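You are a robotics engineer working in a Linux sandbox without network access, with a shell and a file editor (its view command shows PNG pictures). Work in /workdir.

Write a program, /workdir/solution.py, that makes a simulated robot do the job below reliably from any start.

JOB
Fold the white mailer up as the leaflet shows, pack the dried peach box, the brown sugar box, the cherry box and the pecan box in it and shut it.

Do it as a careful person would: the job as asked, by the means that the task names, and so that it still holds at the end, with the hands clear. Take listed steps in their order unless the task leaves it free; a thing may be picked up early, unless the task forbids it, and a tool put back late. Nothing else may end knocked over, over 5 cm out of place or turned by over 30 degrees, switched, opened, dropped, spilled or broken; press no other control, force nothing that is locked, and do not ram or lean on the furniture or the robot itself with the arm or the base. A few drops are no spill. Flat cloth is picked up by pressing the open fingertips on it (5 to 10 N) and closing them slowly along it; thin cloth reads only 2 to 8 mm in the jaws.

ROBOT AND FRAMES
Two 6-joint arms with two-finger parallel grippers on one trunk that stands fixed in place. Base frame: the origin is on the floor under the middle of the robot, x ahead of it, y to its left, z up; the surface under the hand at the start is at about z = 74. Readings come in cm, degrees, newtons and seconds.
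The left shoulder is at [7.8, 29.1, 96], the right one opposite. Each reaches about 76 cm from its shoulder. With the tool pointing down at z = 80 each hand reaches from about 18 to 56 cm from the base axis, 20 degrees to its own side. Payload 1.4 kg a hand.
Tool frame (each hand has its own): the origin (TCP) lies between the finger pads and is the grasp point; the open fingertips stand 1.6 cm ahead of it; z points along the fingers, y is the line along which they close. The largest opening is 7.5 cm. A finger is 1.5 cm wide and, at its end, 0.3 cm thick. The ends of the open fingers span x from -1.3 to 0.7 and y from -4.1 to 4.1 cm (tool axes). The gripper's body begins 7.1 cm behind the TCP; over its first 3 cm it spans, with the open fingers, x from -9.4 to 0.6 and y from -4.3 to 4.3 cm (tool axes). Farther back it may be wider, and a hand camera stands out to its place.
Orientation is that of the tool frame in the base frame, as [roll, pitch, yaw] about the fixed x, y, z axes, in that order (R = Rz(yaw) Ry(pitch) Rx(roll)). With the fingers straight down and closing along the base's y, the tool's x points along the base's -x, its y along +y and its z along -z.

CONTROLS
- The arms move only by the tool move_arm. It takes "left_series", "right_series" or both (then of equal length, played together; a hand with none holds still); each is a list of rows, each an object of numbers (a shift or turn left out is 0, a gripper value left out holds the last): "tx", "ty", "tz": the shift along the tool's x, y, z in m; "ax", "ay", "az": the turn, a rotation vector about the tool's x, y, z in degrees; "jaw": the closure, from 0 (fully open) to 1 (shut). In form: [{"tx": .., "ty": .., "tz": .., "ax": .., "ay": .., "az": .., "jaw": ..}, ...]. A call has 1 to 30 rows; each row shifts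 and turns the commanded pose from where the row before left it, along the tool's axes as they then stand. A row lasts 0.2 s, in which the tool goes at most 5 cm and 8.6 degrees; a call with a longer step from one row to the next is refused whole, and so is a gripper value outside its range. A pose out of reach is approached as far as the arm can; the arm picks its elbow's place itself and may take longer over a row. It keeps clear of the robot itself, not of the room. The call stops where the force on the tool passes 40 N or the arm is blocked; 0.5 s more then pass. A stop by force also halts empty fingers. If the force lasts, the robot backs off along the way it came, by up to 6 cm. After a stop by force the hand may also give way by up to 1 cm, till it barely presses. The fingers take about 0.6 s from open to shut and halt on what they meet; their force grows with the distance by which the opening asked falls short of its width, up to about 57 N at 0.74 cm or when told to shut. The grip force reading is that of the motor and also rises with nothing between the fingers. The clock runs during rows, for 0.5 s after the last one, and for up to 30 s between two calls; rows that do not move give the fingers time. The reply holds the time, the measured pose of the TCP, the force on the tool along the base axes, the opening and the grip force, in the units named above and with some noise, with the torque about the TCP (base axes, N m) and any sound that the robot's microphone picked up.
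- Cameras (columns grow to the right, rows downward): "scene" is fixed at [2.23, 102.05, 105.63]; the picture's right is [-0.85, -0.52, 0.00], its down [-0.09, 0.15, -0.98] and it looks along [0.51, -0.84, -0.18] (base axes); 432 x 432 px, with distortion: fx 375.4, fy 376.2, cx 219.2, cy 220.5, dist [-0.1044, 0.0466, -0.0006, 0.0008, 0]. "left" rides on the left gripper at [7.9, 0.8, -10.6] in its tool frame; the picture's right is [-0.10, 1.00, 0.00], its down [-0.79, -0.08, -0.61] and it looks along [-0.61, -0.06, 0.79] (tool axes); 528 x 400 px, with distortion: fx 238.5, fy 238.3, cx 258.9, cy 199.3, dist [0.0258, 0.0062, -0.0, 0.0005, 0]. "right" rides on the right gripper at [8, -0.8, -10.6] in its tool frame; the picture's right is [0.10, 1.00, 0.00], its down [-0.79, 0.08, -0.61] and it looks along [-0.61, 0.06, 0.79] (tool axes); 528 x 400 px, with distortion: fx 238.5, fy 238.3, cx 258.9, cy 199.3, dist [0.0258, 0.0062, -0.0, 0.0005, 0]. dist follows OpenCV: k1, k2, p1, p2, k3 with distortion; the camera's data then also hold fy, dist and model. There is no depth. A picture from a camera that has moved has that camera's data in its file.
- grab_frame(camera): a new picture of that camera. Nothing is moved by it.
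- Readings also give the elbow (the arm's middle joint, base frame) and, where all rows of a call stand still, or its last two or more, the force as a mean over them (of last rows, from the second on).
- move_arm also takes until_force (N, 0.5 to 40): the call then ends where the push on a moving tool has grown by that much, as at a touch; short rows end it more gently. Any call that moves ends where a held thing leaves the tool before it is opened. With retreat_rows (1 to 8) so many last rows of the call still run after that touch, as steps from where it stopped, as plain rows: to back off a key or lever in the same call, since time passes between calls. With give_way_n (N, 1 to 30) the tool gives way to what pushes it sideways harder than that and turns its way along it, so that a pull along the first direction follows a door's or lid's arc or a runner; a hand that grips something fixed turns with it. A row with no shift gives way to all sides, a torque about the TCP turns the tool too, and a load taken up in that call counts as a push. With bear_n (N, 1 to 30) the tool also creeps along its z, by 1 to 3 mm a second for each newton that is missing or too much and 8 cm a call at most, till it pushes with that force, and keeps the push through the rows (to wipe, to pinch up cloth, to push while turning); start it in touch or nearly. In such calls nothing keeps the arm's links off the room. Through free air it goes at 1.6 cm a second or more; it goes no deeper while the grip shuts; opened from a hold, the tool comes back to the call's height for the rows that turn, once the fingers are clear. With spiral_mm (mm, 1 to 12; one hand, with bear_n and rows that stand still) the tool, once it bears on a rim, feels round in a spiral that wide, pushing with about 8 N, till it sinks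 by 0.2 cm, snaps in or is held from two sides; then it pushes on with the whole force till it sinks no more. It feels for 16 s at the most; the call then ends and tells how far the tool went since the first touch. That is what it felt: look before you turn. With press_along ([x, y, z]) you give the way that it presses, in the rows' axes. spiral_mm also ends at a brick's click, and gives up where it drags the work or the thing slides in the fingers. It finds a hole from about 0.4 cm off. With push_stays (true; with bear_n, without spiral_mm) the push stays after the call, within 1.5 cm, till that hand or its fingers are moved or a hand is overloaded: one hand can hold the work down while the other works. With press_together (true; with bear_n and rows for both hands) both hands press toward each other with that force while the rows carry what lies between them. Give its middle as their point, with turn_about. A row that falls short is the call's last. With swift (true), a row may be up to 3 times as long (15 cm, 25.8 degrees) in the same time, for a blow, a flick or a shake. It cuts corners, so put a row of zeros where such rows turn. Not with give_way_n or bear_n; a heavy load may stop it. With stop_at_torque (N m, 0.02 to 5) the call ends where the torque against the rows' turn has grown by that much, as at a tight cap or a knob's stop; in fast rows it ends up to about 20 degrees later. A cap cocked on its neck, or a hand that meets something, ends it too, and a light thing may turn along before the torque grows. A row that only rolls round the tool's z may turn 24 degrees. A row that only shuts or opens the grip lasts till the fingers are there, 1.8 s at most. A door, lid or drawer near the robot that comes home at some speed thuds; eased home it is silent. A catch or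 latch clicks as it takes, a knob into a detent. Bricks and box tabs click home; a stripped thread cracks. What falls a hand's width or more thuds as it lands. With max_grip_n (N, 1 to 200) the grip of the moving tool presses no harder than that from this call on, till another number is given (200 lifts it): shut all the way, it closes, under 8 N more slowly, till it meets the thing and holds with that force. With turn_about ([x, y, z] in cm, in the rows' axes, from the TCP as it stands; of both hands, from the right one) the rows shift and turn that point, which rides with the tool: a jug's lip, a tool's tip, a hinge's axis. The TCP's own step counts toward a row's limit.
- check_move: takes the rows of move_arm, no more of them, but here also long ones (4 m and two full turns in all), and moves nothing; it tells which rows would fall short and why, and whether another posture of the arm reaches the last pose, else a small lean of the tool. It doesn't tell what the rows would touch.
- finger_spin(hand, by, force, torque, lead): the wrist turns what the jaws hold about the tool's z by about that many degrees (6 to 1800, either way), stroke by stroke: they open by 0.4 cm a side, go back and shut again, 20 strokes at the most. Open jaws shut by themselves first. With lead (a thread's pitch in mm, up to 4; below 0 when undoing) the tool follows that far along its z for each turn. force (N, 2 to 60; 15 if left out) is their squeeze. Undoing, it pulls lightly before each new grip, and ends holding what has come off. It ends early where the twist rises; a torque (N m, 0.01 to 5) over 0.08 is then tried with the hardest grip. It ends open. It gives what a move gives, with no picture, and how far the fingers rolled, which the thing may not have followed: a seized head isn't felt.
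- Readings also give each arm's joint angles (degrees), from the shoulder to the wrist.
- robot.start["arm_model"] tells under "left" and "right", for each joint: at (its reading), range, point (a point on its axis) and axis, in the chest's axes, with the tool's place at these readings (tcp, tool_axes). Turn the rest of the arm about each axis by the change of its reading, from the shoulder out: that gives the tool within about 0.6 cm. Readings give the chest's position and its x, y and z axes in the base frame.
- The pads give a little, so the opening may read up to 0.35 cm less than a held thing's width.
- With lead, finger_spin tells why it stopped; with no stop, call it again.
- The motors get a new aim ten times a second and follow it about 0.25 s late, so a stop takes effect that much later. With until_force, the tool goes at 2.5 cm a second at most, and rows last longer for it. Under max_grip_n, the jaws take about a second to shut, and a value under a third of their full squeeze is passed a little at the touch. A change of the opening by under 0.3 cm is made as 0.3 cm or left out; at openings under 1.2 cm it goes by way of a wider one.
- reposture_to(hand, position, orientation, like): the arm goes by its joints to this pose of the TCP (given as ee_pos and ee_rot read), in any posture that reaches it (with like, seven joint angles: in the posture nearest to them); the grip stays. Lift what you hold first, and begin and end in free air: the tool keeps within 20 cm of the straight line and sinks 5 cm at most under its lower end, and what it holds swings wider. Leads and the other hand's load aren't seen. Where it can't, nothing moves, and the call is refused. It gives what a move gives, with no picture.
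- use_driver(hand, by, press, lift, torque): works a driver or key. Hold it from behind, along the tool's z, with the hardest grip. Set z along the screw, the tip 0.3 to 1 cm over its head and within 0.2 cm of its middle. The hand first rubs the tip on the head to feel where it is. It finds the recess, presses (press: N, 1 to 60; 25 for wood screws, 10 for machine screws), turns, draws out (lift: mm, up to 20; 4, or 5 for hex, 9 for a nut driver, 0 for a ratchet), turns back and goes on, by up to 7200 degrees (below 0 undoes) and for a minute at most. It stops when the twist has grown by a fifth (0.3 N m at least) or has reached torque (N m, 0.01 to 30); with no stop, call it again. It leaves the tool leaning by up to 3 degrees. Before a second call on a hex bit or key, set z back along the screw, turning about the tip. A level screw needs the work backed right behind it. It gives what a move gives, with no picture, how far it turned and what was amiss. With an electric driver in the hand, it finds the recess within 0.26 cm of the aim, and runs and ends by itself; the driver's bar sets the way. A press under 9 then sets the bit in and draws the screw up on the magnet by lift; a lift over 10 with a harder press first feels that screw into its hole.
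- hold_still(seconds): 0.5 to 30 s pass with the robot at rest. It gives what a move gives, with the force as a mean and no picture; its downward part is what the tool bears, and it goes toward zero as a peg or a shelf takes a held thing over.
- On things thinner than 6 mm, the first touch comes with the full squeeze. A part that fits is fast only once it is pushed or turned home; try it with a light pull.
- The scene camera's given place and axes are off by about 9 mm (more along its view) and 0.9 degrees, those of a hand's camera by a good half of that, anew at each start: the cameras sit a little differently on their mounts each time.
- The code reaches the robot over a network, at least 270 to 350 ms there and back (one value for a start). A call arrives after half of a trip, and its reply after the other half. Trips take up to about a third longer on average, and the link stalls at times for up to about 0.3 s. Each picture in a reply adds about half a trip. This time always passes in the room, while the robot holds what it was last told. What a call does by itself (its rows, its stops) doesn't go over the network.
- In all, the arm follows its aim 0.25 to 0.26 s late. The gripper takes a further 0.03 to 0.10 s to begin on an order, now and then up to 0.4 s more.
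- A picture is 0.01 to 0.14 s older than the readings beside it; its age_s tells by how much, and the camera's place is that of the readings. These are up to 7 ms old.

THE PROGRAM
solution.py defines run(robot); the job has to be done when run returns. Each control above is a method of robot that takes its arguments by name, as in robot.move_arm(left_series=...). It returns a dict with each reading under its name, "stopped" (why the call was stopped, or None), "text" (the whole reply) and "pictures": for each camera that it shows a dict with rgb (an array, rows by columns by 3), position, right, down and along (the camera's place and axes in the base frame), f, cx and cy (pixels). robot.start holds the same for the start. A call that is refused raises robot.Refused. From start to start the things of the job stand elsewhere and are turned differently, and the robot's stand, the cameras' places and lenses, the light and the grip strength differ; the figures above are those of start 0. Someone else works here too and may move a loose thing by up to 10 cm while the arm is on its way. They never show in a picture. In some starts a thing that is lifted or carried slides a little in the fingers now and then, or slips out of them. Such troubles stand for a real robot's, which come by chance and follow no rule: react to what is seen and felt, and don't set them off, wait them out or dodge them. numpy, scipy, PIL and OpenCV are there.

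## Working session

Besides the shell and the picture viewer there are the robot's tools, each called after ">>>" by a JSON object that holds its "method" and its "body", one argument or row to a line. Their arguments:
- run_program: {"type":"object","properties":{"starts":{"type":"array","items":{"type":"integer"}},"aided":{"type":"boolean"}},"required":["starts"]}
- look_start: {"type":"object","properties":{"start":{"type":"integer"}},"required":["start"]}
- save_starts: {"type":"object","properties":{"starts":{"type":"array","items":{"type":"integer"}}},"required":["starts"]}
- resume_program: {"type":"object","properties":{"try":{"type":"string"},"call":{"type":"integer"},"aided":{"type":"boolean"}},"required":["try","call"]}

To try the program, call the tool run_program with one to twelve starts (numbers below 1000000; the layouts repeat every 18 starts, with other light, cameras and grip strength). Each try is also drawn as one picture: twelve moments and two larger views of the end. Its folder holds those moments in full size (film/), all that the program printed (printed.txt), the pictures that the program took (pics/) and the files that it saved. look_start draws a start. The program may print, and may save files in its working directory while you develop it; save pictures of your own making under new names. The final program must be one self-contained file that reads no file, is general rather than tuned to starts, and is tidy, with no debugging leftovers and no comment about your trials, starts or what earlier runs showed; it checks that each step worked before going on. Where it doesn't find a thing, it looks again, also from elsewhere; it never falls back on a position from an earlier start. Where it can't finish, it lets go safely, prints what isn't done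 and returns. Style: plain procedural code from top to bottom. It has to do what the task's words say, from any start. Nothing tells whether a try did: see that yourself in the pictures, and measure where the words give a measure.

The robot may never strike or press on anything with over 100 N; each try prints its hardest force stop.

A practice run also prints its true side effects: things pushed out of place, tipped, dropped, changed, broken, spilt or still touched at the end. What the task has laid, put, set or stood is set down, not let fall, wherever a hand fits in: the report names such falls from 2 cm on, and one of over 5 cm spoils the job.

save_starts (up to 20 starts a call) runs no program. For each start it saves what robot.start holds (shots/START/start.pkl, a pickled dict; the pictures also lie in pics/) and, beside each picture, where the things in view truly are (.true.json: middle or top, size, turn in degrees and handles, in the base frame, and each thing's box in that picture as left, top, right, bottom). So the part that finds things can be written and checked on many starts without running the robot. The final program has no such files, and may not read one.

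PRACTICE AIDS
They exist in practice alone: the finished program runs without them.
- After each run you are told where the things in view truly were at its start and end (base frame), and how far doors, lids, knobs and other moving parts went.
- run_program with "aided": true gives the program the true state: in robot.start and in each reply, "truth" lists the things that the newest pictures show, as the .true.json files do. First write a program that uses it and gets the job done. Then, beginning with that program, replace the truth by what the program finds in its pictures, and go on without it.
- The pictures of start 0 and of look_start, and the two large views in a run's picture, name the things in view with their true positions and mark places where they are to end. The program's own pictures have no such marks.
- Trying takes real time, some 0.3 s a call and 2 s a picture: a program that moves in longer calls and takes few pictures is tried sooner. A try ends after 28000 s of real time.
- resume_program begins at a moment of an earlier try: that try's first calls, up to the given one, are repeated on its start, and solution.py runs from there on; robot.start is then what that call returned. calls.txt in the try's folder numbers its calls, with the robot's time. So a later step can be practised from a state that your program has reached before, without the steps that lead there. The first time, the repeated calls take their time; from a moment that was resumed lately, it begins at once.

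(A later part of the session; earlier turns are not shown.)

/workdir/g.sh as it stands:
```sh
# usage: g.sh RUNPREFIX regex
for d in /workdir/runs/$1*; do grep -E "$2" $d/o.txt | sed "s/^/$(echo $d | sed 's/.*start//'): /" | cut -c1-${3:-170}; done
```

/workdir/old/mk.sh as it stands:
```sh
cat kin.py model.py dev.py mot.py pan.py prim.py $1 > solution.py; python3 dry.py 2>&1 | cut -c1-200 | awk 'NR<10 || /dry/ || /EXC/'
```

```bash
cd /workdir; sh g.sh 092 'TROUBLE|LEAN|UNFIN|EXC|DONE|see |STOP [^l]' 200;  sh g.sh 092 'held' | awk '{k=$1; sub(/^[0-9]+: [0-9]+ held /,""); sub(/\)\(.*/,")"); a[k]=a[k] " " $0} END{for(k in a) print k a[k]}' | sed -E 's/ \((-?[0-9.]+) [^)]*\)/:\1/g; s/(dri|bro|che|pec) //g'
```

```text
28: 531 TROUBLE the brown sugar box is not in the hand pack:1524>carry:926>require:812 
28: 617 TROUBLE the cherry box is not in the hand pack:1525>carry:926>require:812 
28: 814 TROUBLE the pictures show that it has not worked require:812 
28: 867 TROUBLE the pictures show that it has not worked require:812 
28: 920 TROUBLE the pictures show that it has not worked require:812 
28: 973 TROUBLE the pictures show that it has not worked require:812 
28: 1067 TROUBLE the pictures show that it has not worked require:812 
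28: 1134 TROUBLE the pictures show that it has not worked require:812 
28: 1201 TROUBLE the pictures show that it has not worked require:812 
28: 1229 STOP stopped in row 17 (left hand): the force on the tool passed its limit at 42 N (the readings are from after the stop); the commanded pose is now the measured one L=88 
28: 1229 TROUBLE stopped in row 17 (left hand): the force on the tool passed it tuck_flap:1661>move:347>play:331 
28: 1310 DONE 
29: 783 DONE 
30: 509 TROUBLE the dried peach box is not in the hand pack:1521>pick_up:916>carry:926 
30: 841 DONE 
31: 791 DONE 
32: 302 TROUBLE the pictures show that it has not worked require:812 
32: 348 STOP stopped in row 6 (left hand): the arm was blocked; the commanded pose is now the measured one F=92 lbe=133 lO=79 lt=-2 lI=116 rfe=-45 rbe=-45 rO=10 M(38.7 -4.0 1.8 -1.2) 
32: 348 TROUBLE stopped in row 6 (left hand): the arm was blocked; the command roll_side_wall:1484>go:351>move:347 
32: 418 TROUBLE the pictures show that it has not worked require:812 
32: 464 STOP stopped in row 6 (left hand): the arm was blocked; the commanded pose is now the measured one lbe=133 lO=84 lt=0 lI=112 rO=7 M(32.1 -3.8 1.3 -9.3) 
32: 464 TROUBLE stopped in row 6 (left hand): the arm was blocked; the command roll_side_wall:1484>go:351>move:347 
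32: 534 TROUBLE the pictures show that it has not worked require:812 
32: 564 UNFINISHED failed to lock the left wall 
33: 779 DONE 
34: 775 DONE 
35: 738 DONE 
36: 783 DONE 
37: 790 DONE 
38: 257 STOP stopped in row 8 (left hand): the force on the tool passed its limit at 56 N (the readings are from after the stop); the commanded pose is now the measured one 
38: 257 TROUBLE stopped in row 8 (left hand): the force on the tool passed its raise_front_wall:1344>go:351>move:347 
38: 848 DONE 
39: 240 STOP stopped in row 8 (left hand): the force on the tool passed its limit at 71 N (the readings are from after the stop); the commanded pose is now the measured one 
39: 240 TROUBLE stopped in row 8 (left hand): the force on the tool passed its raise_front_wall:1344>go:351>move:347 
39: 815 DONE 
33: 1.24:-0.4 0.77:-0.2 1.20:-0.2 0.81:0.0 0.92:0.2 0.97:-0.2 0.46:-0.2 1.70:-0.4 1.52:-0.4 1.20:-0.8 0.96:-0.2
28: 1.33:-0.2 1.13:-0.2 0.98:0.0 1.29:0.2 0.46:0.6 0.70:0.4 1.01:0.0 0.35:4.1 1.30:-0.6 1.19:-0.6 1.28:-0.6 1.23:-0.4 1.06:-0.2
34: 1.05:0.0 1.15:-0.4 0.99:0.4 0.99:-0.8 0.50:-0.6 1.20:-0.4 0.52:0.4 1.21:-0.6 1.31:-0.4 1.30:-0.2 1.06:-0.2
29: 1.26:-0.4 1.60:-0.2 0.69:-0.4 0.81:-0.4 0.67:-0.2 1.15:0.4 0.56:3.8 1.56:-0.4 1.69:0.0 0.97:-0.6 1.00:-0.4
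35: 1.53:-0.2 0.68:-0.2 1.05:-0.9 0.79:-0.8 1.43:-0.2 0.65:0.0 1.42:-1.0 1.27:-1.0 1.00:-0.2 1.09:-0.2
36: 1.19:0.0 1.07:0.0 1.09:0.2 0.80:-0.4 0.45:4.0 1.02:0.0 0.55:0.0 1.44:-0.2 1.48:-0.2 1.33:-0.2 1.08:-0.2
37: 1.49:0.0 1.41:-0.2 1.09:-0.2 1.36:0.2 0.77:-0.2 0.64:0.0 0.93:-1.1 0.86:-1.1 1.71:-0.4 1.57:0.0 1.20:-0.6 1.10:0.2
38: 1.21:-0.6 1.32:-0.2 1.48:0.0 1.21:0.0 0.78:-1.1 0.89:-0.9 0.95:-0.4 0.64:-0.2 1.48:-0.8 1.40:-0.4 1.08:-0.2 1.04:0.0
39: 1.09:-0.4 0.80:-0.4 1.14:-0.8 1.15:-0.8 0.82:-0.6 1.23:0.2 0.55:4.2 1.34:-0.6 1.33:-0.6 1.27:0.0 1.13:0.2
30: 1.29:0.0 1.05:0.0 1.13:0.4 1.26:-0.8 1.11:-0.4 0.43:0.0 1.04:-0.2 0.97:-0.2 1.49:-0.6 1.43:-0.6 1.02:-0.6 1.05:-0.4
31: 1.30:0.2 0.84:-0.4 0.95:0.2 0.76:-0.8 1.10:-0.6 1.09:-0.2 0.43:-0.2 1.60:-0.6 1.48:-0.6 1.27:-0.4 1.09:-0.4
32: 0.89:-0.2
```

```bash
cd /workdir; ls; [ -d old/src_092 ] || cp -r src old/src_092; wc -l src/*; cat mk.sh; cat t9.py; cat o.sh; cat g.sh; cat ed.py
```

```text
BX.pkl
CAL.pkl
V.pkl
an.py
bx.py
cal1.py
dev.py
dry.py
ed.py
fit0.py
g.sh
jump.py
kin.py
lab.py
lk.py
mk.sh
model.py
mont.py
mot.py
o.sh
o.txt
old
pan.py
pics
prim.py
prim_v1.py
pv.py
q.py
runs
shots
show.py
solution.py
src
start0
t.py
t10.py
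t4.py
t5.py
t6.py
t7.py
t8.py
t9.py
tt.py
v
x0.py
x1.py
x2.py
  183 src/a_base.py
  209 src/b_motion.py
   98 src/c_mailer.py
  233 src/d_calib.py
   77 src/dev.py
   77 src/e_goods.py
  166 src/f_handling.py
  193 src/g_look.py
  340 src/h_walls.py
   36 src/i_pack.py
  152 src/j_lid.py
   89 src/k_job.py
 1853 total
cat src/[a-z]_*.py src/dev.py $1 > solution.py; python3 dry.py $2 2>&1 | cut -c1-200 | awk 'NR<25 || /END/ || /EXC/'
from lab import *
import sys
L=load(sys.argv[1]); a,b=map(int,sys.argv[2:4])
for e in L['log']:
    if a<=e[0]<=b:
        r=e[2]
        print(e[0],e[1],r.get('t'),[ (r.get(h+'_ee_pos'),r.get(h+'_joint angles'),r.get(h+'_width')) for h in sys.argv[4:]], {k[:6]:fmt(v) for k,v in e[3].items() if k.endswith('box')})
        t=[l for l in r.get('text','').splitlines() if 'reach' in l or 'stopped' in l or 'heard' in l]
        if t: print('   ',t)
n=$(ls /workdir/runs | tail -1 | cut -c1-3); for d in /workdir/runs/${n}_*; do echo "# $d" | cut -c17-; cat $d/o.txt; done
# usage: g.sh RUNPREFIX regex
for d in /workdir/runs/$1*; do grep -E "$2" $d/o.txt | sed "s/^/$(echo $d | sed 's/.*start//'): /" | cut -c1-${3:-170}; done
def rep(f,a,b,n=1):
    s=open('src/'+f).read(); assert s.count(a)>=1 and (n==0 or s.count(a)==n),(f,a,s.count(a)); open('src/'+f,'w').write(s.replace(a,b))
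def cut(f,a,b,new):
    s=open('src/'+f).read(); i=s.index(a); j=s.index(b,i+1) if b else len(s); open('src/'+f,'w').write(s[:i]+new+s[j:])
```

```bash
cd /workdir; cat src/a_base.py src/b_motion.py
```

```text
"""Folds the white mailer, packs the four boxes in it and shuts it.

The arms are soft and their readings are off, so they are first calibrated on the flat blank. After that every
step is followed by a look with both hand cameras, and is repeated if the mailer is not as it should be.
Lengths are in cm, angles in degrees, forces in N and torques in N cm. A pose is a pair (position, rotation).
"""
import re
from contextlib import suppress
from types import SimpleNamespace

import cv2
import numpy as np
from scipy.ndimage import map_coordinates
from scipy.optimize import least_squares
from scipy.spatial.transform import Rotation

HANDS = ('left', 'right')
SIDE = {'left': 1, 'right': -1}
OTHER = {'left': 'right', 'right': 'left'}
TABLE = 74.0
UP = np.array([0, 0, 1.0])
DOWN = np.diag([-1.0, 1, -1])
TIP = np.array([0, 0, 1.6])
OPEN = 7.5
TRIES = 5
TRUNK, TRUNK_HEIGHTS = 15.0, (7.5, 13.5)  # how far forward the robot's own trunk reaches, and how high over the table


class Trouble(Exception):
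    """A step did not go as planned and may be tried again."""


class Unfinished(Exception):
    """The job cannot be carried on."""


# ---------------------------------------------------------------- geometry

def rot_x(angle):
    c, s = np.cos(np.radians(angle)), np.sin(np.radians(angle))
    return np.array([[1, 0, 0], [0, c, -s], [0, s, c]])


def rot_y(angle):
    c, s = np.cos(np.radians(angle)), np.sin(np.radians(angle))
    return np.array([[c, 0, s], [0, 1, 0], [-s, 0, c]])


def rot_z(angle):
    c, s = np.cos(np.radians(angle)), np.sin(np.radians(angle))
    return np.array([[c, -s, 0], [s, c, 0], [0, 0, 1]])


def sin(angle):
    return np.sin(np.radians(angle))


def cos(angle):
    return np.cos(np.radians(angle))


def norm(vectors):
    return np.linalg.norm(vectors, axis=-1)


def turned(vector):
    return cv2.Rodrigues(np.radians(np.array(vector, float)))[0]


def turn_vector(rotation):
    return Rotation.from_matrix(rotation).as_rotvec(degrees=True)


def mirror(hand):
    """Motions are written for the left hand; this reflects them for the right one."""
    return np.diag([1.0, SIDE[hand], 1])


def steps_needed(start, end, shift, turn):
    angle = norm(turn_vector(start[1].T @ end[1]))
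    return int(max(1, np.ceil(norm(end[0] - start[0]) / shift), np.ceil(angle / turn)))


def between(start, end, count):
    """Evenly spaced poses after start, up to end."""
    turn = turn_vector(start[1].T @ end[1])
    return [(start[0] + (end[0] - start[0]) * t, start[1] @ turned(turn * t)) for t in np.arange(1, count + 1) / count]


def through(keys, count):
    """Interpolates a list of key values, with count steps from each to the next."""
    return [step for a, b in zip(keys, keys[1:]) for step in np.linspace(a, b, count + 1)[1:]]


# ---------------------------------------------------------------- the arms

UPPER_ARM, FOREARM, ELBOW_BEND, WRIST, HAND, CRANK = 26.4, 25.224, 13.76, 7.39, 16.64, 4.40
LIMITS = np.array([[-148, 173], [-88, 118], [28, 175], [-88, 88], [12, 168], [-118, 118]], float)
STIFFNESS = np.array([80, 80, 80, 10, 10, 10.0])  # of the joints, N m per radian
FRICTION = np.array([.32, 1.15, .87, .82, .8, .75])  # of the joints, as an angle

# What the readings miss, and its spread: joint offsets (6), sag under load (4), play (6),
# shift and turn of the arm's base (3, 3), shift and turn of the hand's camera (3, 3).
USUAL_ERRORS = np.r_[0, 0, 0, 1, 0, 0, .05, .05, .5, .6, [-.08] * 6, [0] * 12]
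ERROR_SPREAD = np.r_[.6, .6, .6, 1.5, 1.5, 2.5, .06, .12, .3, .3, [.05] * 6,
                     .6, .4, .6, .4, .7, .1, .4, .4, .5, .4, .4, .4]


def shoulder(hand):
    return np.array([6, 30 * SIDE[hand], 96.0])


def skeleton(hand, joints):
    """The tool's pose, with a point on each joint's axis and that axis."""
    side, base = SIDE[hand], shoulder(hand)
    plane = rot_z(-side * joints[0])
    upper = base + plane @ [2, 0, 0]
    elbow = upper + plane @ rot_y(joints[1]) @ [0, 0, UPPER_ARM]
    wrist = elbow + plane @ rot_y(joints[1] + joints[2] - ELBOW_BEND) @ [0, 0, FOREARM]
    pitched = plane @ rot_y(joints[1] + joints[2] + joints[3])
    knuckle = wrist + pitched @ [0, 0, WRIST]
    tool = pitched @ rot_x(-side * (joints[4] - 90)) @ rot_z(-side * joints[5])
    points = np.array([base, upper, elbow, wrist, knuckle, knuckle])
    axes = np.array([-side * UP, plane[:, 1], plane[:, 1], plane[:, 1], -side * pitched[:, 0], -side * tool[:, 2]])
    return knuckle + tool @ [CRANK, 0, HAND], tool, points, axes


def forward(hand, joints):
    return skeleton(hand, joints)[:2]


def inverse(hand, pose):
    """Joint angles for a pose. Beyond the arm's reach, the elbow's angle falls below its limit."""
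    side = SIDE[hand]
    knuckle = pose[0] - pose[1] @ [CRANK, 0, HAND] - shoulder(hand)
    heading = np.degrees(np.arctan2(knuckle[1], knuckle[0]))
    tool = rot_z(-heading) @ pose[1]
    pitch = np.degrees(np.arctan2(tool[0, 2], tool[2, 2])) % 360
    rest = rot_y(-pitch) @ tool
    roll, spin = np.degrees(np.arctan2([-rest[1, 2], -rest[0, 1]], [rest[2, 2], rest[0, 0]]))
    out, up = norm(knuckle[:2]) - 2 - WRIST * sin(pitch), knuckle[2] - WRIST * cos(pitch)
    stretch = (out ** 2 + up ** 2 - UPPER_ARM ** 2 - FOREARM ** 2) / (2 * UPPER_ARM * FOREARM)
    bend = np.degrees(np.arccos(np.clip(stretch, -1, 1)))
    lean = np.degrees(np.arctan2(out, up) - np.arctan2(FOREARM * sin(bend), UPPER_ARM + FOREARM * cos(bend)))
    elbow = bend + ELBOW_BEND - 30 * max(stretch - 1, 0)
    return np.array([-side * heading, lean, elbow, pitch - lean - elbow, 90 - side * roll, -side * spin])


def within_limits(joints, spare):
    return np.clip(joints, LIMITS[:, 0] + spare, LIMITS[:, 1] - spare)


def margin(hand, pose):
    """How far the joints stay from their limits at a pose."""
    joints = inverse(hand, pose)
    return min((joints - LIMITS[:, 0]).min(), (LIMITS[:, 1] - joints).min())


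def weight_torques(hand, joints):
    _, tool, points, axes = skeleton(hand, joints)
    masses = np.array([0, 1.47, .98, .47, .4, .6])[:, None]
    centres = np.array([points[0], *(points[1:4] + points[2:5]) / 2, *(points[4] + np.outer([3, 8], tool[:, 2]))])
    levers = np.cumsum((masses * centres)[::-1], 0)[::-1] - np.cumsum(masses[::-1], 0)[::-1] * points
    return .0981 * (levers[:, 0] * axes[:, 1] - levers[:, 1] * axes[:, 0])


def push_torques(hand, joints, push):
    """Joint torques for a force and a torque (six numbers) at the fingertips."""
    position, tool, points, axes = skeleton(hand, joints)
    return (np.cross(axes, position + tool @ TIP - points) @ push[:3] + axes @ push[3:]) / 100


def true_pose(hand, joints, sense, errors, torques):
    """Where the tool really is, for joint readings and the sense in which each joint last moved."""
    position, tool = forward(hand, joints + errors[:6] + np.r_[0, errors[6:10], 0] * torques + errors[10:16] * sense)
    tilt = turned(errors[19:22])
    return shoulder(hand) + tilt @ (position - shoulder(hand)) + errors[16:19], tilt @ tool


def true_camera(tool, mount, errors):
    return tool[0] + tool[1] @ (mount[0] + errors[22:25]), tool[1] @ turned(errors[25:28]) @ mount[1]


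# ---------------------------------------------------------------- moving

ROWS = 30  # in one call, at most
LINK = SimpleNamespace(robot=None, reply=None, heard='')
ARM = {hand: SimpleNamespace() for hand in HANDS}


def read_pose(hand):
    angles = LINK.reply[hand + '_ee_rot']
    return np.array(LINK.reply[hand + '_ee_pos'], float), Rotation.from_euler('xyz', angles, degrees=True).as_matrix()


def opening(hand):
    return LINK.reply[hand + '_width']


def camera_pose(picture):
    left, _, right = np.linalg.svd(np.array([picture['right'], picture['down'], picture['along']]).T)
    return np.array(picture['position'], float), left @ right


def connect(robot):
    LINK.robot, LINK.reply = robot, robot.start
    for hand, arm in ARM.items():
        tool, camera = read_pose(hand), camera_pose(robot.start['pictures'][hand])
        arm.mount = tool[1].T @ (camera[0] - tool[0]), tool[1].T @ camera[1]
        arm.errors = USUAL_ERRORS
        arm.white = -.27  # the tint of white card in this hand's camera
        arm.command, arm.width = tool, opening(hand)
        adopt_reading(hand)


def adopt_reading(hand):
    """Lets the next motion begin where the hand is, with no push."""
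    arm = ARM[hand]
    arm.aim, arm.sense, arm.push = inverse(hand, read_pose(hand)), np.zeros(6), np.zeros(6)
    arm.pose = loaded_pose(hand, arm.aim, arm.push)


def loaded_pose(hand, joints, push):
    arm = ARM[hand]
    joints = joints - np.r_[.05, arm.errors[6:10], .6] * push_torques(hand, joints, push)
    return true_pose(hand, joints, arm.sense, arm.errors, weight_torques(hand, joints))


def lag(hand, joints):
    """By how much friction keeps each joint short of its command. The shoulder's grows with its load."""
    sense, load = ARM[hand].sense, weight_torques(hand, joints)[1] - 6.3
    return FRICTION * sense + np.eye(6)[1] * (load * (.13 * sense[1] - .08) - .15)


def felt_force(hand):
    """The force with which the fingertips push, from how far the joints trail their commands."""
    arm, joints = ARM[hand], inverse(hand, read_pose(hand))
    trailing = inverse(hand, arm.command) - joints - lag(hand, joints)
    give = np.degrees([push_torques(hand, joints, unit) / STIFFNESS for unit in np.eye(6)[:3]])
    return np.linalg.lstsq((give / FRICTION).T, trailing / FRICTION, rcond=None)[0]


def present_pose(hand):
    push = np.r_[felt_force(hand), 0, 0, 0] * ARM[hand].push.any()
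    return loaded_pose(hand, inverse(hand, read_pose(hand)), push)


def command_for(hand, pose, push):
    """The command that brings the tool to a pose while it pushes, allowing for sag, softness and friction."""
    arm, wanted = ARM[hand], within_limits(inverse(hand, pose), 0)
    joints = wanted - arm.errors[:6]
    for _ in range(3):
        joints = joints + np.clip(wanted - inverse(hand, loaded_pose(hand, joints, push)), -8, 8)
    aim = joints + np.degrees(push_torques(hand, joints, push) / STIFFNESS)
    arm.sense = np.clip(arm.sense + (aim - arm.aim) / .1, -1, 1)
    arm.aim, arm.pose, arm.push = aim, pose, push
    dev_joints(hand, joints, pose)  #D
    return forward(hand, within_limits(aim + lag(hand, joints), .5))


def way(pose=None, width=None, push=None, pace=2.5, rows=None):
    """A waypoint. What is left out stays as it is; pace is the distance per row."""
    return SimpleNamespace(pose=pose, width=width, push=push, pace=pace, rows=rows)


def row(start, end, width):
    values = [*start[1].T @ (end[0] - start[0]) / 100, *turn_vector(start[1].T @ end[1])]
    if width is not None:
        values.append(np.clip(1 - width / OPEN, 0, 1))
    return dict(zip(('tx', 'ty', 'tz', 'ax', 'ay', 'az', 'jaw'), map(float, values)))


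def rows_for(tracks):
    """The rows for one call. A track is a hand's list of (commanded pose, opening)."""
    series = {}
    for hand, track in tracks.items():
        starts = [ARM[hand].command] + [pose for pose, _ in track]
        series[hand + '_series'] = [row(start, *step) for start, step in zip(starts, track[:ROWS])]
    return series


def subdivide(tracks):
    """Makes tracks equally long, with no step longer than a row may be."""
    length = max(map(len, tracks.values()))
    coarse = {hand: [(ARM[hand].command, 0)] + track + track[-1:] * length for hand, track in tracks.items()}
    fine = {hand: [] for hand in tracks}
    for i in range(length):
        count = max(steps_needed(track[i][0], track[i + 1][0], 4.8, 8.4) for track in coarse.values())
        for hand, track in coarse.items():
            fine[hand] += [(pose, track[i + 1][1]) for pose in between(track[i][0], track[i + 1][0], count)]
    return fine


def keep_clear(tracks):
    """Leans a wrist about the fingertips where its arm would meet the other one or the trunk; keeps joints in range."""
    for spare in range(1, 7):
        tracks = subdivide(tracks)
        verdict = LINK.robot.check_move(**rows_for(tracks))['text']
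        faults = re.findall(r'(left|right) hand would fall short: row (\d+)(.*)', verdict)
        if not faults:
            return tracks
        note('LEAN ' + verdict[:130].replace('\n', ' '))  #D
        for hand, first, cause in faults:
            away = 3 * np.array([-SIDE[hand] * ('other arm' in cause), 'body' in cause, 0])
            for i, ((position, rotation), width) in enumerate(tracks.get(hand, [])):
                leant = turned(away * min((i + 1) / int(first), 1)) @ rotation
                joints = inverse(hand, (position + (rotation - leant) @ TIP, leant))
                tracks[hand][i] = forward(hand, within_limits(joints, spare)), width
    raise Trouble(verdict)


def play(tracks, **options):
    """Plays the tracks of one or both hands together."""
    while any(tracks.values()):
        tracks = keep_clear(tracks)
        ends = {hand: tracks.get(hand, [(arm.command, None)])[-1:] for hand, arm in ARM.items()}
        LINK.reply = LINK.robot.move_arm(**rows_for(tracks), **options)
        lines = LINK.reply['text'].splitlines()
        LINK.heard += ' '.join(line for line in lines if 'heard' in line)
        reason = LINK.reply['stopped'] or ' '.join(line for line in lines if 'out of reach' in line)
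        last = int(re.search(r'row (\d+)', f'{reason} row {ROWS}')[1])
        for hand, arm in ARM.items():
            arm.command = read_pose(hand) if LINK.reply['stopped'] else tracks.get(hand, ends[hand])[:last][-1][0]
        reason and note('STOP ' + ('left' if 'left the tool' in reason else reason[:170]))  #D
        if not reason:
            tracks = {hand: track[last:] for hand, track in tracks.items()}
        elif 'left the tool' in reason:
            # Card that gives way between closing jaws ends the call too. Grips are checked by their width.
            tracks = {hand: tracks.get(hand, [])[last - 1:] or ends[hand] for hand in HANDS}
        else:
            raise Trouble(reason)


def move(plans, **options):
    """Moves each hand in plans through its list of waypoints."""
    tracks = {hand: [] for hand in plans}
    for hand, ways in plans.items():
        arm = ARM[hand]
        for goal in ways:
            end = goal.pose or arm.pose
            count = goal.rows or steps_needed(arm.pose, end, goal.pace, 5)
            pushes = through([arm.push, arm.push if goal.push is None else goal.push], count)
            arm.width = arm.width if goal.width is None else goal.width
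            for pose, push in zip(between(arm.pose, end, count), pushes):
                tracks[hand].append((command_for(hand, pose, push), arm.width))
    dev_tracks(tracks)  #D
    play(tracks, **options)


def go(hand, *ways, **options):
    move({hand: ways}, **options)


def swing(hand, goal):
    """Waypoints that lead to a goal by turning each joint evenly; for long ways through free air."""
    ends = [inverse(hand, ARM[hand].pose), inverse(hand, goal.pose)]
    count = max(steps_needed(ARM[hand].pose, goal.pose, 3, 7), int(abs(ends[1] - ends[0]).max() / 7))
    poses = [forward(hand, joints) for joints in through(ends, count)[:-1]] + [goal.pose]
    return [way(pose, goal.width, np.zeros(6), rows=1 if i < count - 1 else 2) for i, pose in enumerate(poses)]


def rise(hand, height):
    position, rotation = ARM[hand].pose
    return way((position + height * UP, rotation))


def back_off(hand, distance):
    position, rotation = ARM[hand].pose
    return way((position - distance * rotation[:, 2], rotation))


def let_go(hand, width):
    """Takes the strain out of the arm, so that it does not jump, and then opens the jaws."""
    arm, here = ARM[hand], read_pose(hand)
    poses = between(arm.command, here, steps_needed(arm.command, here, 1, 2)) + [here]
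    play({hand: [(pose, None) for pose in poses] + [(here, width)]})
    adopt_reading(hand)
    arm.width = width


def wait(seconds):
    LINK.reply = LINK.robot.hold_still(seconds=seconds)


def regain_commands():
    """After a stop the robot's commanded poses are known only roughly; this sets them outright."""
    for hand, arm in ARM.items():
        angles = Rotation.from_matrix(arm.command[1]).as_euler('xyz', degrees=True)
        LINK.reply = LINK.robot.reposture_to(hand=hand, position=arm.command[0].tolist(), orientation=angles.tolist(),
                                             like=np.insert(inverse(hand, arm.command), 2, 0).tolist())
```

```bash
cd /workdir; cat src/c_mailer.py src/h_walls.py
```

```text
# ---------------------------------------------------------------- the mailer
# Its frame lies in the middle of its floor, on the table, with x toward the lid and y to the left.

HALF = .14  # half the card's thickness
DEPTH, WIDTH, HEIGHT, LID, FLAP = 6.15, 9.83, 7.3, 12.0, 6.67  # depth and width count from the middle


def panel_table():
    """For each panel: the panel that it hangs on, a point and the axis of its crease, and its outline when flat."""
    def both_sides(points):
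        return points + [(x, -y) for x, y in points[::-1]]

    def both_ends(points):
        return points + [(-x, y) for x, y in points[::-1]]

    notch = [(-12.7, -.7), (-12.43, 0), (-12.7, .7)]
    flap = [(25.45, 8.27), (29.82, 8.27), (30.97, 7.96), (31.81, 7.12), (32.12, 5.97)]
    table = {'floor': (None, (0, 0), (1, 0), both_sides([(-6.15, 9.83), (6.15, 9.83)])),
             'front': ('floor', (-6.15, 0), (0, 1), both_sides([(-13.43, 1), (-13.43, 9.5), (-6.15, 9.5)]) + notch),
             'back': ('floor', (6.15, 0), (0, -1), both_sides([(6.15, 9.5), (13.45, 9.5)])),
             'lid': ('back', (13.45, 0), (0, -1), both_sides([(13.45, 8.8), (25.45, 8.8)])),
             'flap': ('lid', (25.45, 0), (0, -1), both_sides(flap))}
    ear = [(6.4, 9.5), (6.4, 14.85), (6.8, 15.22), (11.65, 15.22), (13.03, 12.75), (13.2, 9.5)]
    inner = [(5.87, 17.82), (5.6, 24.88), (4.3, 24.88), (4.2, 25.2), (2.2, 25.2), (2.1, 24.88)]
    wing = [(13.75, 8.66), (13.85, 9.8), (14.25, 10.9), (15, 12), (16, 13.05), (17.2, 14.1), (18.7, 15.11),
            (22.5, 15.11), (24.75, 8.66)]
    for side, sign in SIDE.items():
        for name, parent, outline in (('front ear', 'front', [(-x, y) for x, y in ear]),
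                                      ('back ear', 'back', ear),
                                      ('outer', 'floor', both_ends([(6.29, 9.83), (6.29, 17.13)])),
                                      ('top', side + ' outer', both_ends([(6.1, 17.13), (5.87, 17.82)])),
                                      ('inner', side + ' top', both_ends(inner)),
                                      ('wing', 'lid', wing)):
            outline = [(x, sign * y) for x, y in outline]
            table[f'{side} {name}'] = (parent, outline[0], (sign, 0), outline)
    return table


PANELS = panel_table()
MAILER = dict.fromkeys(['x', 'y', 'yaw', *PANELS], 0.0)  # where it lies, and the angle of each crease


def frame(state):
    return np.array([state['x'], state['y'], TABLE]), rot_z(state['yaw'])


def panel_poses(state):
    """Shifts and rotations that take each panel from the flat blank to where it is."""
    origin, rotation = frame(state)
    poses = {None: (origin + HALF * UP, rotation)}
    for name, (parent, crease, axis, _) in PANELS.items():
        fold = rot_x(axis[0] * state[name]) if axis[0] else rot_y(axis[1] * state[name])
        crease = np.array([*crease, 0.0])
        shift, rotation = poses[parent]
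        poses[name] = shift + rotation @ (crease - fold @ crease), rotation @ fold
    return np.array([poses[name][0] for name in PANELS]), np.array([poses[name][1] for name in PANELS])


def base_push(hand, push):
    """Turns a force, or a force and a torque, from the mailer's frame into the robot's."""
    push, axes = np.r_[push, np.zeros(6)], frame(MAILER)[1] @ mirror(hand)
    return np.r_[axes @ push[:3], SIDE[hand] * axes @ push[3:6]]


def at(hand, point, attitude, tip=TIP, push=None, **more):
    """A waypoint that puts a point of the fingers (tip) on a point in the mailer's frame.

    The attitude is the hand's turn from pointing straight down. All is written for the left hand.
    """
    origin, axes = frame(MAILER)
    axes = axes @ mirror(hand)
    rotation = axes @ attitude @ DOWN @ mirror(hand)
    position = origin + axes @ point - rotation @ mirror(hand) @ tip
    return way((position, rotation), push=None if push is None else base_push(hand, push), **more)


def press(hand, push, rows=3):
    return way(push=base_push(hand, push), rows=rows)


def where(hand, tip=TIP):
    """Where a point of the fingers is now, in the terms of at()."""
    origin, axes = frame(MAILER)
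    position, rotation = present_pose(hand)
    return mirror(hand) @ axes.T @ (position + rotation @ mirror(hand) @ tip - origin)


def leaning(pitch=0, roll=0, spin=0):
    """An attitude: the hand spun about itself, then leant out to its own side (roll) and toward the robot (pitch)."""
    return rot_y(-pitch) @ rot_x(-roll) @ rot_z(spin)


def over_table(hand, x, y, z, pitch, roll, spin, **more):
    """A waypoint in the robot's frame, written for the left hand, with z counted from the table."""
    rotation = mirror(hand) @ leaning(pitch, roll, spin) @ DOWN @ mirror(hand)
    return way((mirror(hand) @ [x, y, TABLE + z], rotation), **more)


# ---------------------------------------------------------------- folding the walls

FLAT_PLACE, WORK_PLACE = (26, 0, 0), (40, 0, 0)


def mailer_place():
    return np.array([MAILER['x'], MAILER['y'], MAILER['yaw']])


def assume_place(place):
    MAILER.update(zip(('x', 'y', 'yaw'), place))


def blank_is_close():
    return (abs(mailer_place() - FLAT_PLACE) < [2, 2.5, 5]).all()


def drag_blank():
    """Draws the flat blank to where both hands reach it best, with a fingertip in the corner behind each side panel."""
    def finger(hand, gap, height, **more):
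        far = norm((at(hand, [6.8, 15.5, 0], leaning()).pose[0] - shoulder(hand))[:2])
        attitude = rot_z(-SIDE[hand] * MAILER['yaw']) @ leaning(np.clip(2 * (far - 41), 0, 30), 0, -30)
        return at(hand, [6.8 + gap, 15.5 + gap, height], attitude, **more)

    move({hand: swing(hand, finger(hand, 1.2, 10, width=0)) for hand in HANDS})
    move({hand: [finger(hand, 1.2, 1.3), finger(hand, 1.2, 0, rows=3), press(hand, -4 * UP),
                 finger(hand, 0, 0, push=[-1, -1, -4], rows=4)] for hand in HANDS})
    assume_place(FLAT_PLACE)
    plans = {}
    for hand in HANDS:
        shift = finger(hand, 0, 0).pose[0] - ARM[hand].pose[0]
        pull = mirror(hand) @ shift * 2 / max(norm(shift), 2) + [0, -1, -4]
        plans[hand] = [finger(hand, 0, 0, push=pull, rows=16), press(hand, [0, -1, -2])]
    move(plans)
    move({hand: [finger(hand, .5, 0, push=0, rows=2)] for hand in HANDS})
    look()


def hold_down(hand, point, attitude, push, width=0):
    """Presses the fingertips on card that lies on the table."""
    def finger(height, **more):
        return at(hand, [*point, height], attitude, **more)

    go(hand, finger(max(where(hand)[2] - 8, 2), width=width), finger(2.5, pace=2), finger(1.3), finger(.3, rows=3),
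       press(hand, -3 * UP), press(hand, push, 5))
    require(where(hand)[2] < 1.3, 'a finger has landed on something')


def lift_off(hand, height):
    go(hand, press(hand, 0), rise(hand, height))


def pry(hand, edge, radius, angle, force):
    """Raises a flat side panel by a pad's friction on its edge. Returns whether the panel is felt at the end."""
    def pad(point, **more):
        return at(hand, point, rot_x(-8) @ leaning(13), tip, **more)

    edge, inward, tip, holder = np.array([*edge, 0]), np.array([0, -1, 0]), (.5, 3, 1.6), OTHER[hand]
    start, crease, holding = edge - 1.2 * inward, edge + radius * inward, ARM[holder].push
    go(hand, pad(start + 4 * UP, width=6), pad(start + UP, rows=3), pad(start, rows=3), press(hand, -3 * UP),
       pad(edge, push=3 * inward - 3 * UP, rows=3))
    move({hand: [press(hand, force * inward - 3 * UP, 5)],
          holder: [way(push=holding - base_push(hand, inward * (force - 5)), rows=5)]})
    note('load ' + fmt(where(hand, tip)))  #D
    go(hand, *[pad(crease - radius * rot_x(a) @ inward, rows=1,
                   push=rot_x(a) @ (np.interp(a, (20, 45), (force, 4.5)) * inward + np.interp(a, (0, 10), (-2, 1.8)) * UP))
               for a in np.r_[0:16:1.6, np.linspace(16, angle, 8)]])
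    end, resisted = where(hand, tip), norm(felt_force(hand)) > 2.3
    note('pried ' + fmt(end) + fmt(felt_force(hand)))  #D
    move({hand: [pad(end, push=0, rows=3), pad(edge - 1.5 * inward + (end[2] + 2) * UP)], holder: [way(push=holding, rows=3)]})
    return resisted


def on_wing(back, lid, wing, slant=12, along=7.0, out=3.2, front=0, tilt=0):
    """The point and attitude of a grip on the lid's wing.

    The floor may be raised about the front wall's crease (front), and the whole blank about its near edge (tilt).
    """
    turn = tilt + front + np.array([0, back, back + lid])
    point = [-DEPTH - HEIGHT, 0, HALF] + rot_y(-tilt) @ [HEIGHT, 0, 0]
    for angle, reach in zip(turn, ([2 * DEPTH, 0, 0], [HEIGHT, 0, 0], [along, 8.66, 0])):
        point = point + rot_y(-angle) @ reach
    axes = rot_y(-turn[2]) @ rot_x(wing)
    return point + axes @ [0, out, 0], axes @ rot_z(-slant) @ rot_x(-90)


def start_front_wall(hand, holder):
    """Takes the lid's wing as a handle, and lifts the blank against its pinned front wall. Keeps hold of the wing."""
    def wing(*angles, push=0, rows=1, **raised):
        return at(hand, *on_wing(*angles, **raised), push=push, rows=rows)

    hold_down(holder, (18, 2), rot_x(-30) @ leaning(10), -16 * UP)
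    point, attitude = on_wing(0, 0, 40)
    for force in (7, 9):
        go(hand, *swing(hand, at(hand, [20, 15, 8], leaning(13, 8))))
        if MAILER[hand + ' wing'] > 16 or pry(hand, (20.3, 15.1), 6.45, 45, force):
            break
    go(hand, at(hand, point + [0, 5, 4], attitude, width=5), at(hand, point + [0, 4, .6], attitude),
       at(hand, point + [0, 0, .6], attitude, rows=4), at(hand, point, attitude, width=0, rows=5))
    note('grip', hand)  #D
    require(opening(hand) > .08, "the lid's wing is not in the hand")

    pin = leaning(0, 30, -90)
    lift_off(holder, 6)
    go(holder, at(holder, [-3, 8, 11], pin))
    go(hand, *[wing(0, 0, 40, tilt=tilt) for tilt in range(2, 15, 2)])
    ways = []
    for *place, tilt in np.linspace([*mailer_place(), 14], [*WORK_PLACE, 32], 14):
        assume_place(place)
        ways.append(wing(0, 0, 40, tilt=tilt))
    go(hand, *ways)
    go(holder, at(holder, [-9.3, 0, 6], pin))
    move({holder: [at(holder, [-9.3, 0, 2.8], pin, rows=3), at(holder, [-9, 0, .3], pin, push=-5 * UP, rows=6),
                   press(holder, -14 * UP, 5)],
          hand: [way(rows=3), wing(0, 0, 40, front=38, rows=6)]})
    go(hand, *[wing(3, 0, 40, front=a, push=rot_y(-a) @ UP) for a in range(40, 77, 4)])
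    go(hand, *[wing(0, 0, 40, front=a) for a in range(72, 31, -5)])

    pin = leaning(15, 30, -90)
    lift_off(holder, 6)
    go(holder, at(holder, [-4, 0, 5], pin), at(holder, [-3, 0, 2.8], pin, rows=3))
    move({holder: [at(holder, [-3, 0, .3], pin, push=-7 * UP, rows=8), press(holder, [3, 0, -19], 5)],
          hand: [wing(*key, front=front) for *key, front in through([(0, 0, 40, 32), (48, 4, 34, 0)], 10)]})
    MAILER.update({'front': 29, 'back': 48, 'lid': 4, hand + ' wing': 34})


def back_wall_is_up():
    return MAILER['back'] > 83


def raise_back_wall():
    """Folds the back wall far over by the lid's wing, so that it springs back to upright with the lid wide open."""
    hand, holder = 'left', 'right'

    def lead(keys):
        go(hand, *[at(hand, *on_wing(*key[:3]), push=[key[3], 0, key[4], 0, key[5], 0], rows=1) for key in through(keys, 5)])

    if MAILER['back'] < 25:
        achieve('draw the blank close', blank_is_close, drag_blank)
        start_front_wall(hand, holder)
    else:
        hold_down(holder, (-3, 0), leaning(15, 30, -90), [3, 0, -19])
        angles = MAILER['back'], MAILER['lid'], MAILER[hand + ' wing']
        go(hand, *swing(hand, at(hand, *on_wing(*angles, out=11), width=4)))
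        go(hand, at(hand, *on_wing(*angles), pace=1.5), way(width=0, rows=5))
        require(opening(hand) > .08, "the lid's wing is not in the hand")
    note('floor', hand, holder)  #D
    # The angles of back wall, lid and wing, the forward and upward push, and the torque.
    keys = [(62, -6, 28, -5, 1.5, 45), (85, -26, 22, -7.5, -2, 65), (112, -50, 20, -7.5, -5, 65)]
    lead([(MAILER['back'], MAILER['lid'], MAILER[hand + ' wing'], 0, 0, 0),
          *[key for key in keys[:-1] if key[0] > MAILER['back']], keys[-1]])
    for _ in range(3):
        # The lid's crease resists being bent backward, and then gives all at once.
        note('break', hand)  #D
        if where(hand)[0] < on_wing(*keys[-1][:3])[0][0] - .3:
            break
        go(hand, way(push=ARM[hand].push * 1.2, rows=4))
    lead([keys[-1], (135, -68, 20, -3, -9, 35), (150, -80, 20, -1.5, -13, 12), (166, -93, 20, -1, -17, -5)])
    note('over', hand)  #D
    wait(20)
    lead([(166, -93, 20, -1, -17, -5), (125, -62, 22, 0, -2, 0), (96, -52, 25, 0, 0, 0)])
    let_go(hand, 4)
    go(hand, at(hand, *on_wing(96, -52, 25, out=9)))
    go(hand, at(hand, [2, 22, 14], leaning(0, 40, -40)))
    lift_off(holder, 3)
    look({'back': 89, 'lid': -45, hand + ' wing': 22, 'left back ear': -45, 'right back ear': -45})


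def front_wall_is_up():
    return MAILER['front'] > 85 or ear_is_in('left', 'front')


def raise_front_wall():
    """Pushes the front wall far over, so that it springs back to upright."""
    hand, holder, tip, start = 'left', 'right', (.3, .25, 1.6), MAILER['front']

    def against(angle, force, gap=0, rows=1):
        """The wall's edge bears on the side of the finger until it is upright; then the fingertip bears on its face."""
        point = [-DEPTH - gap, 5, HALF] + rot_y(angle) @ [-HEIGHT, 0, -HALF] + rot_y(max(angle, 90)) @ [1.8, 0, 0]
        return at(hand, point, leaning(np.clip(110 - angle, 0, 18), 40, -90), tip, push=rot_y(max(angle - 3, 75)) @ UP * force,
                  rows=rows)

    go(hand, at(hand, [-14, 10, 12], leaning(0, 30, -90), width=0))
    hold_down(holder, (2.2, 4.5), leaning(2, 42, -90), [-2.5, 0, -18])
    go(hand, against(start, 0, 1.5, 6), against(start, 1, 0, 3), *[against(a, 3) for a in np.linspace(start + 5, 134, 15)])
    note('135', hand, holder)  #D
    go(hand, *[against(a, (a - 120) / 3.3) for a in range(138, 167, 4)], way(rows=2))
    note('over', hand)  #D
    wait(1.1)
    go(hand, against(158, 8), against(152, 4), against(145, 2), *[against(a, 0) for a in range(135, 70, -8)],
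       at(hand, [-10, 8, 11], leaning(0, 30, -90), tip))
    lift_off(holder, 3)
    look({'front': 89, 'left front ear': -35, 'right front ear': -35})


def wall_is_locked(hand):
    """A side wall whose tabs are not in their slots springs far open."""
    return MAILER[hand + ' outer'] > 80 and MAILER[hand + ' top'] + MAILER[hand + ' inner'] > 160


def steady(holder, width):
    """Holds the mailer while the other hand works on its own side: by the floor, or by the wall if that is locked."""
    if wall_is_locked(holder):
        def clamp(height, **more):
            return at(holder, [-1.5, 9.45, height], leaning(32), (.5, 0, 1.6), **more)

        go(holder, *swing(holder, clamp(13, width=3.5)), clamp(4, pace=1.5), way(width=0, rows=5), press(holder, [0, 1, -11]))
        note('clamp', holder)  #D
        require(.6 < opening(holder) < 1.3, 'the side wall is not in the hand')
    else:
        hold_down(holder, (0, 4), leaning(0, 25, -90), [0, -1.5, -16], width)


def fold_ear(hand, wall):
    """Sweeps an ear inward with one finger, and pinches it against its wall so that it springs back to square."""
    sign, attitude = 1 if wall == 'front' else -1, leaning(0, 44, 84)

    def behind(angle, force):
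        normal = np.array([sign * cos(angle), -sin(angle), 0])
        point = np.array([sign * (4.3 * sin(angle) - DEPTH), 9.5 + 4.3 * cos(angle), 3]) - .3 * normal
        width = max(0, sign * point[0] + DEPTH + np.interp(angle, (90, 125), (1.8, .3)))
        return at(hand, point, attitude, (0, -sign * (width / 2 + .1), 1.6), push=force * normal * [angle < 90, 1, 0],
                  width=width, rows=1)

    def outside(x, y, z, width, rows):
        return at(hand, [-sign * x, y, z], attitude, (0, sign * width / 2, 1.6), width=width, rows=rows)

    go(hand, at(hand, [-12.3 * sign, 21, 6], attitude, width=0), at(hand, [-12.3 * sign, 16, 3.5], attitude),
       at(hand, [-11.7 * sign, 12.5, 3.5], attitude, rows=3))
    go(hand, *[behind(angle, np.interp(angle, (-30, 0), (0, 2))) for angle in range(-45, 126, 10)])
    go(hand, behind(135, 1), behind(145, 1), behind(155, 0), behind(166, 0), way(rows=3), max_grip_n=9)
    note('pinch', hand)  #D
    if wall == 'front':
        go(hand, *[outside(6.09, 6.7, 3, width, 1) for width in (2.4, 3.2, 4, 4)], max_grip_n=200)
        go(hand, outside(6.1, 7.5, 5, 4, 3), outside(5.9, 9, 10, 4, 5))
    else:
        wait(2.6)
        go(hand, *[outside(6.09, 6.7, 3, width, 1) for width in (2.4, 3.4, 4.4, 5.4, 6.4, 7.4, 7.4)], max_grip_n=200)
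        go(hand, outside(6.5, 7, 3, 7.4, 3))
        go(hand, outside(6.5, 14, 4, 7.4, 8), outside(6.5, 21, 6, 7.4, 3))


def ear_is_in(hand, wall):
    return MAILER[f'{hand} {wall} ear'] > 68


def ears_are_in(hand):
    return wall_is_locked(hand) or ear_is_in(hand, 'front') and ear_is_in(hand, 'back')


def fold_ears(hand):
    go(hand, *swing(hand, at(hand, [-6, 22, 13], leaning(0, 30, 30))))
    steady(OTHER[hand], OPEN)
    for wall, pitch in (('back', -3), ('front', 1)):
        if ear_is_in(hand, wall):
            continue
        if not wall_is_locked(OTHER[hand]):
            # The back of a finger braces the wall; if that tipped inward, the ear would jam on the side panel.
            go(OTHER[hand], at(OTHER[hand], [0, 4, .55], leaning(pitch, 25, -90), rows=3))
            note('brace', OTHER[hand])  #D
        fold_ear(hand, wall)
    if wall_is_locked(OTHER[hand]):
        let_go(OTHER[hand], 3.5)
    look({hand + ' front ear': 88, hand + ' back ear': 90})


def seat_walls():
    """Presses on the inner edges of both side walls with the sloping backs of the fingers, so that the tabs sit deep."""
    def edge(hand, height, **more):
        return at(hand, [-.5, 7.7, height], leaning(0, 17, 90), width=0, **more)

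    move({hand: swing(hand, edge(hand, 12)) for hand in HANDS})
    move({hand: [edge(hand, 8.5), edge(hand, 7.3, push=-13 * UP, rows=6), way(rows=3)] for hand in HANDS})
    note('seat', *HANDS)  #D
    move({hand: [edge(hand, 7.5, push=0, rows=3), edge(hand, 10)] for hand in HANDS})
    look()


def roll_side_wall(hand):
    """Raises an outer wall, rolls the inner wall over the ears and presses its tabs home."""
    holder, attitude = OTHER[hand], leaning(15)

    def under(outer, bend, radius, roll, inward, down, width):
        point = ([-.8, WIDTH, HALF] + rot_x(outer) @ [0, HEIGHT, 0] + rot_x(outer + bend / 2) @ [0, .69, 0]
                 + rot_x(outer + bend) @ [0, radius, -HALF])
        return at(hand, point, rot_x(-roll) @ attitude, (.5, -width / 2 - .2, 1.6), push=[0, -inward, -down], width=width, rows=1)

    def astride(bend, top, radius, lean, down, torque, squeeze):
        point = [-.8, 9.75, 7.44] + rot_x(90 + top) @ [0, .69, 0] + rot_x(90 + bend) @ [0, radius, -HALF]
        across = rot_x(lean)[:, 1]
        width = (9.89 - point[1]) / across[1] if lean <= 0 else ([0, 9.89, 7.5] - point) @ across
        return at(hand, point + across * width / 2, rot_x(lean) @ attitude, (.5, 0, 1.6), push=[0, -3, -down, torque],
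                  width=width - squeeze, rows=1)

    def clamp(lean, down, torque):
        return at(hand, [-.8, 9.43 + 2.2 * sin(lean), 2.9], rot_x(lean) @ attitude, (.5, 0, 1.6), push=[0, -3, -down, torque],
                  width=0, rows=4)

    go(hand, *swing(hand, at(hand, [0, 24, 12], attitude, width=0)))
    steady(holder, 5.2)
    keys = [(0, 0, 5.5, 40, 0, 0, 0), (14, 45, 5.2, 40, 1, -1, 0), (45, 48, 4.8, 35, 1.5, 0, 0),
            (75, 52, 4.6, 22, 1.5, 1, OPEN), (86, 75, 4.6, 30, 1.5, 2, OPEN), (88, 92, 4.6, 38, 1.5, 3, OPEN)]
    bend = MAILER[hand + ' top'] + MAILER[hand + ' inner']
    if bend > 60 and MAILER[hand + ' outer'] > 25:
        # A wall that has sprung open again is pushed upright by the outer finger.
        (position, rotation), outward = under(*keys[-1]).pose, base_push(hand, [0, 1, 0])[:3]
        go(hand, *[way((position + out * outward + up * UP, rotation), OPEN, pace=1.5) for out, up in ((11, 6), (9, 0), (5, 0))],
           way((position, rotation), pace=.7))
    else:
        require(bend + MAILER[hand + ' outer'] > 7 or any(pry(hand, (0, 24.88), 8.7, 48, force) for force in (6.5, 8.5)),
                'the side panel does not come up')
        go(hand, *[at(hand, point, rot_x(-40) @ attitude, (.5, -.25, 1.6), width=0, rows=rows)
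                   for point, rows in (([0, 27.5, 7], 5), ([0, 27, 2], 3), ([0, 26, .4], 3), ([0, 22.8, .4], 4))])
        note('under', hand)  #D
        for pair in zip(keys, keys[1:]):
            go(hand, *[under(*key) for key in through(pair, 6)])
    note('up', hand)  #D
    if not wall_is_locked(holder):
        lift_off(holder, 2)
        hold_down(holder, (0, 8), leaning(0, 35, -90), [0, -1.5, -12], 5.2)
    keys = [(97, 78, 4.6, -38, 3, 0, 0), (122, 98, 4.4, -26, 3, 0, 0), (140, 100, 4.6, -8, 5, 0, 0), (150, 100, 5, 16, 6, 0, 0),
            (163, 100, 5, 18, 3, 10, 0), (172, 80, 5, 18, 3, 50, .2), (180, 70, 5, 18, 3, 50, .3)]
    LINK.heard = ''
    for pair in zip(keys, keys[1:]):
        go(hand, *[astride(*key) for key in through(pair, 6)])
        pair[1][0] in (163, 180) and note(f'roll{pair[1][0]}', hand)  #D
    go(hand, clamp(10, 3, 50), clamp(0, 3, 20), max_grip_n=15)
    go(hand, clamp(5, 8, 80), clamp(12, 8, 80))
    note('click', hand)  #D
    go(hand, clamp(0, 10, 0))
    clicked = 'click' in LINK.heard
    let_go(hand, 4)
    if wall_is_locked(holder):
        let_go(holder, 3.5)
    look({hand + ' outer': 90, hand + ' top': 80, hand + ' inner': 100} if clicked else
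         {hand + ' outer': 52, hand + ' top': 40, hand + ' inner': 68})
    if all(map(wall_is_locked, HANDS)):
        seat_walls()
```

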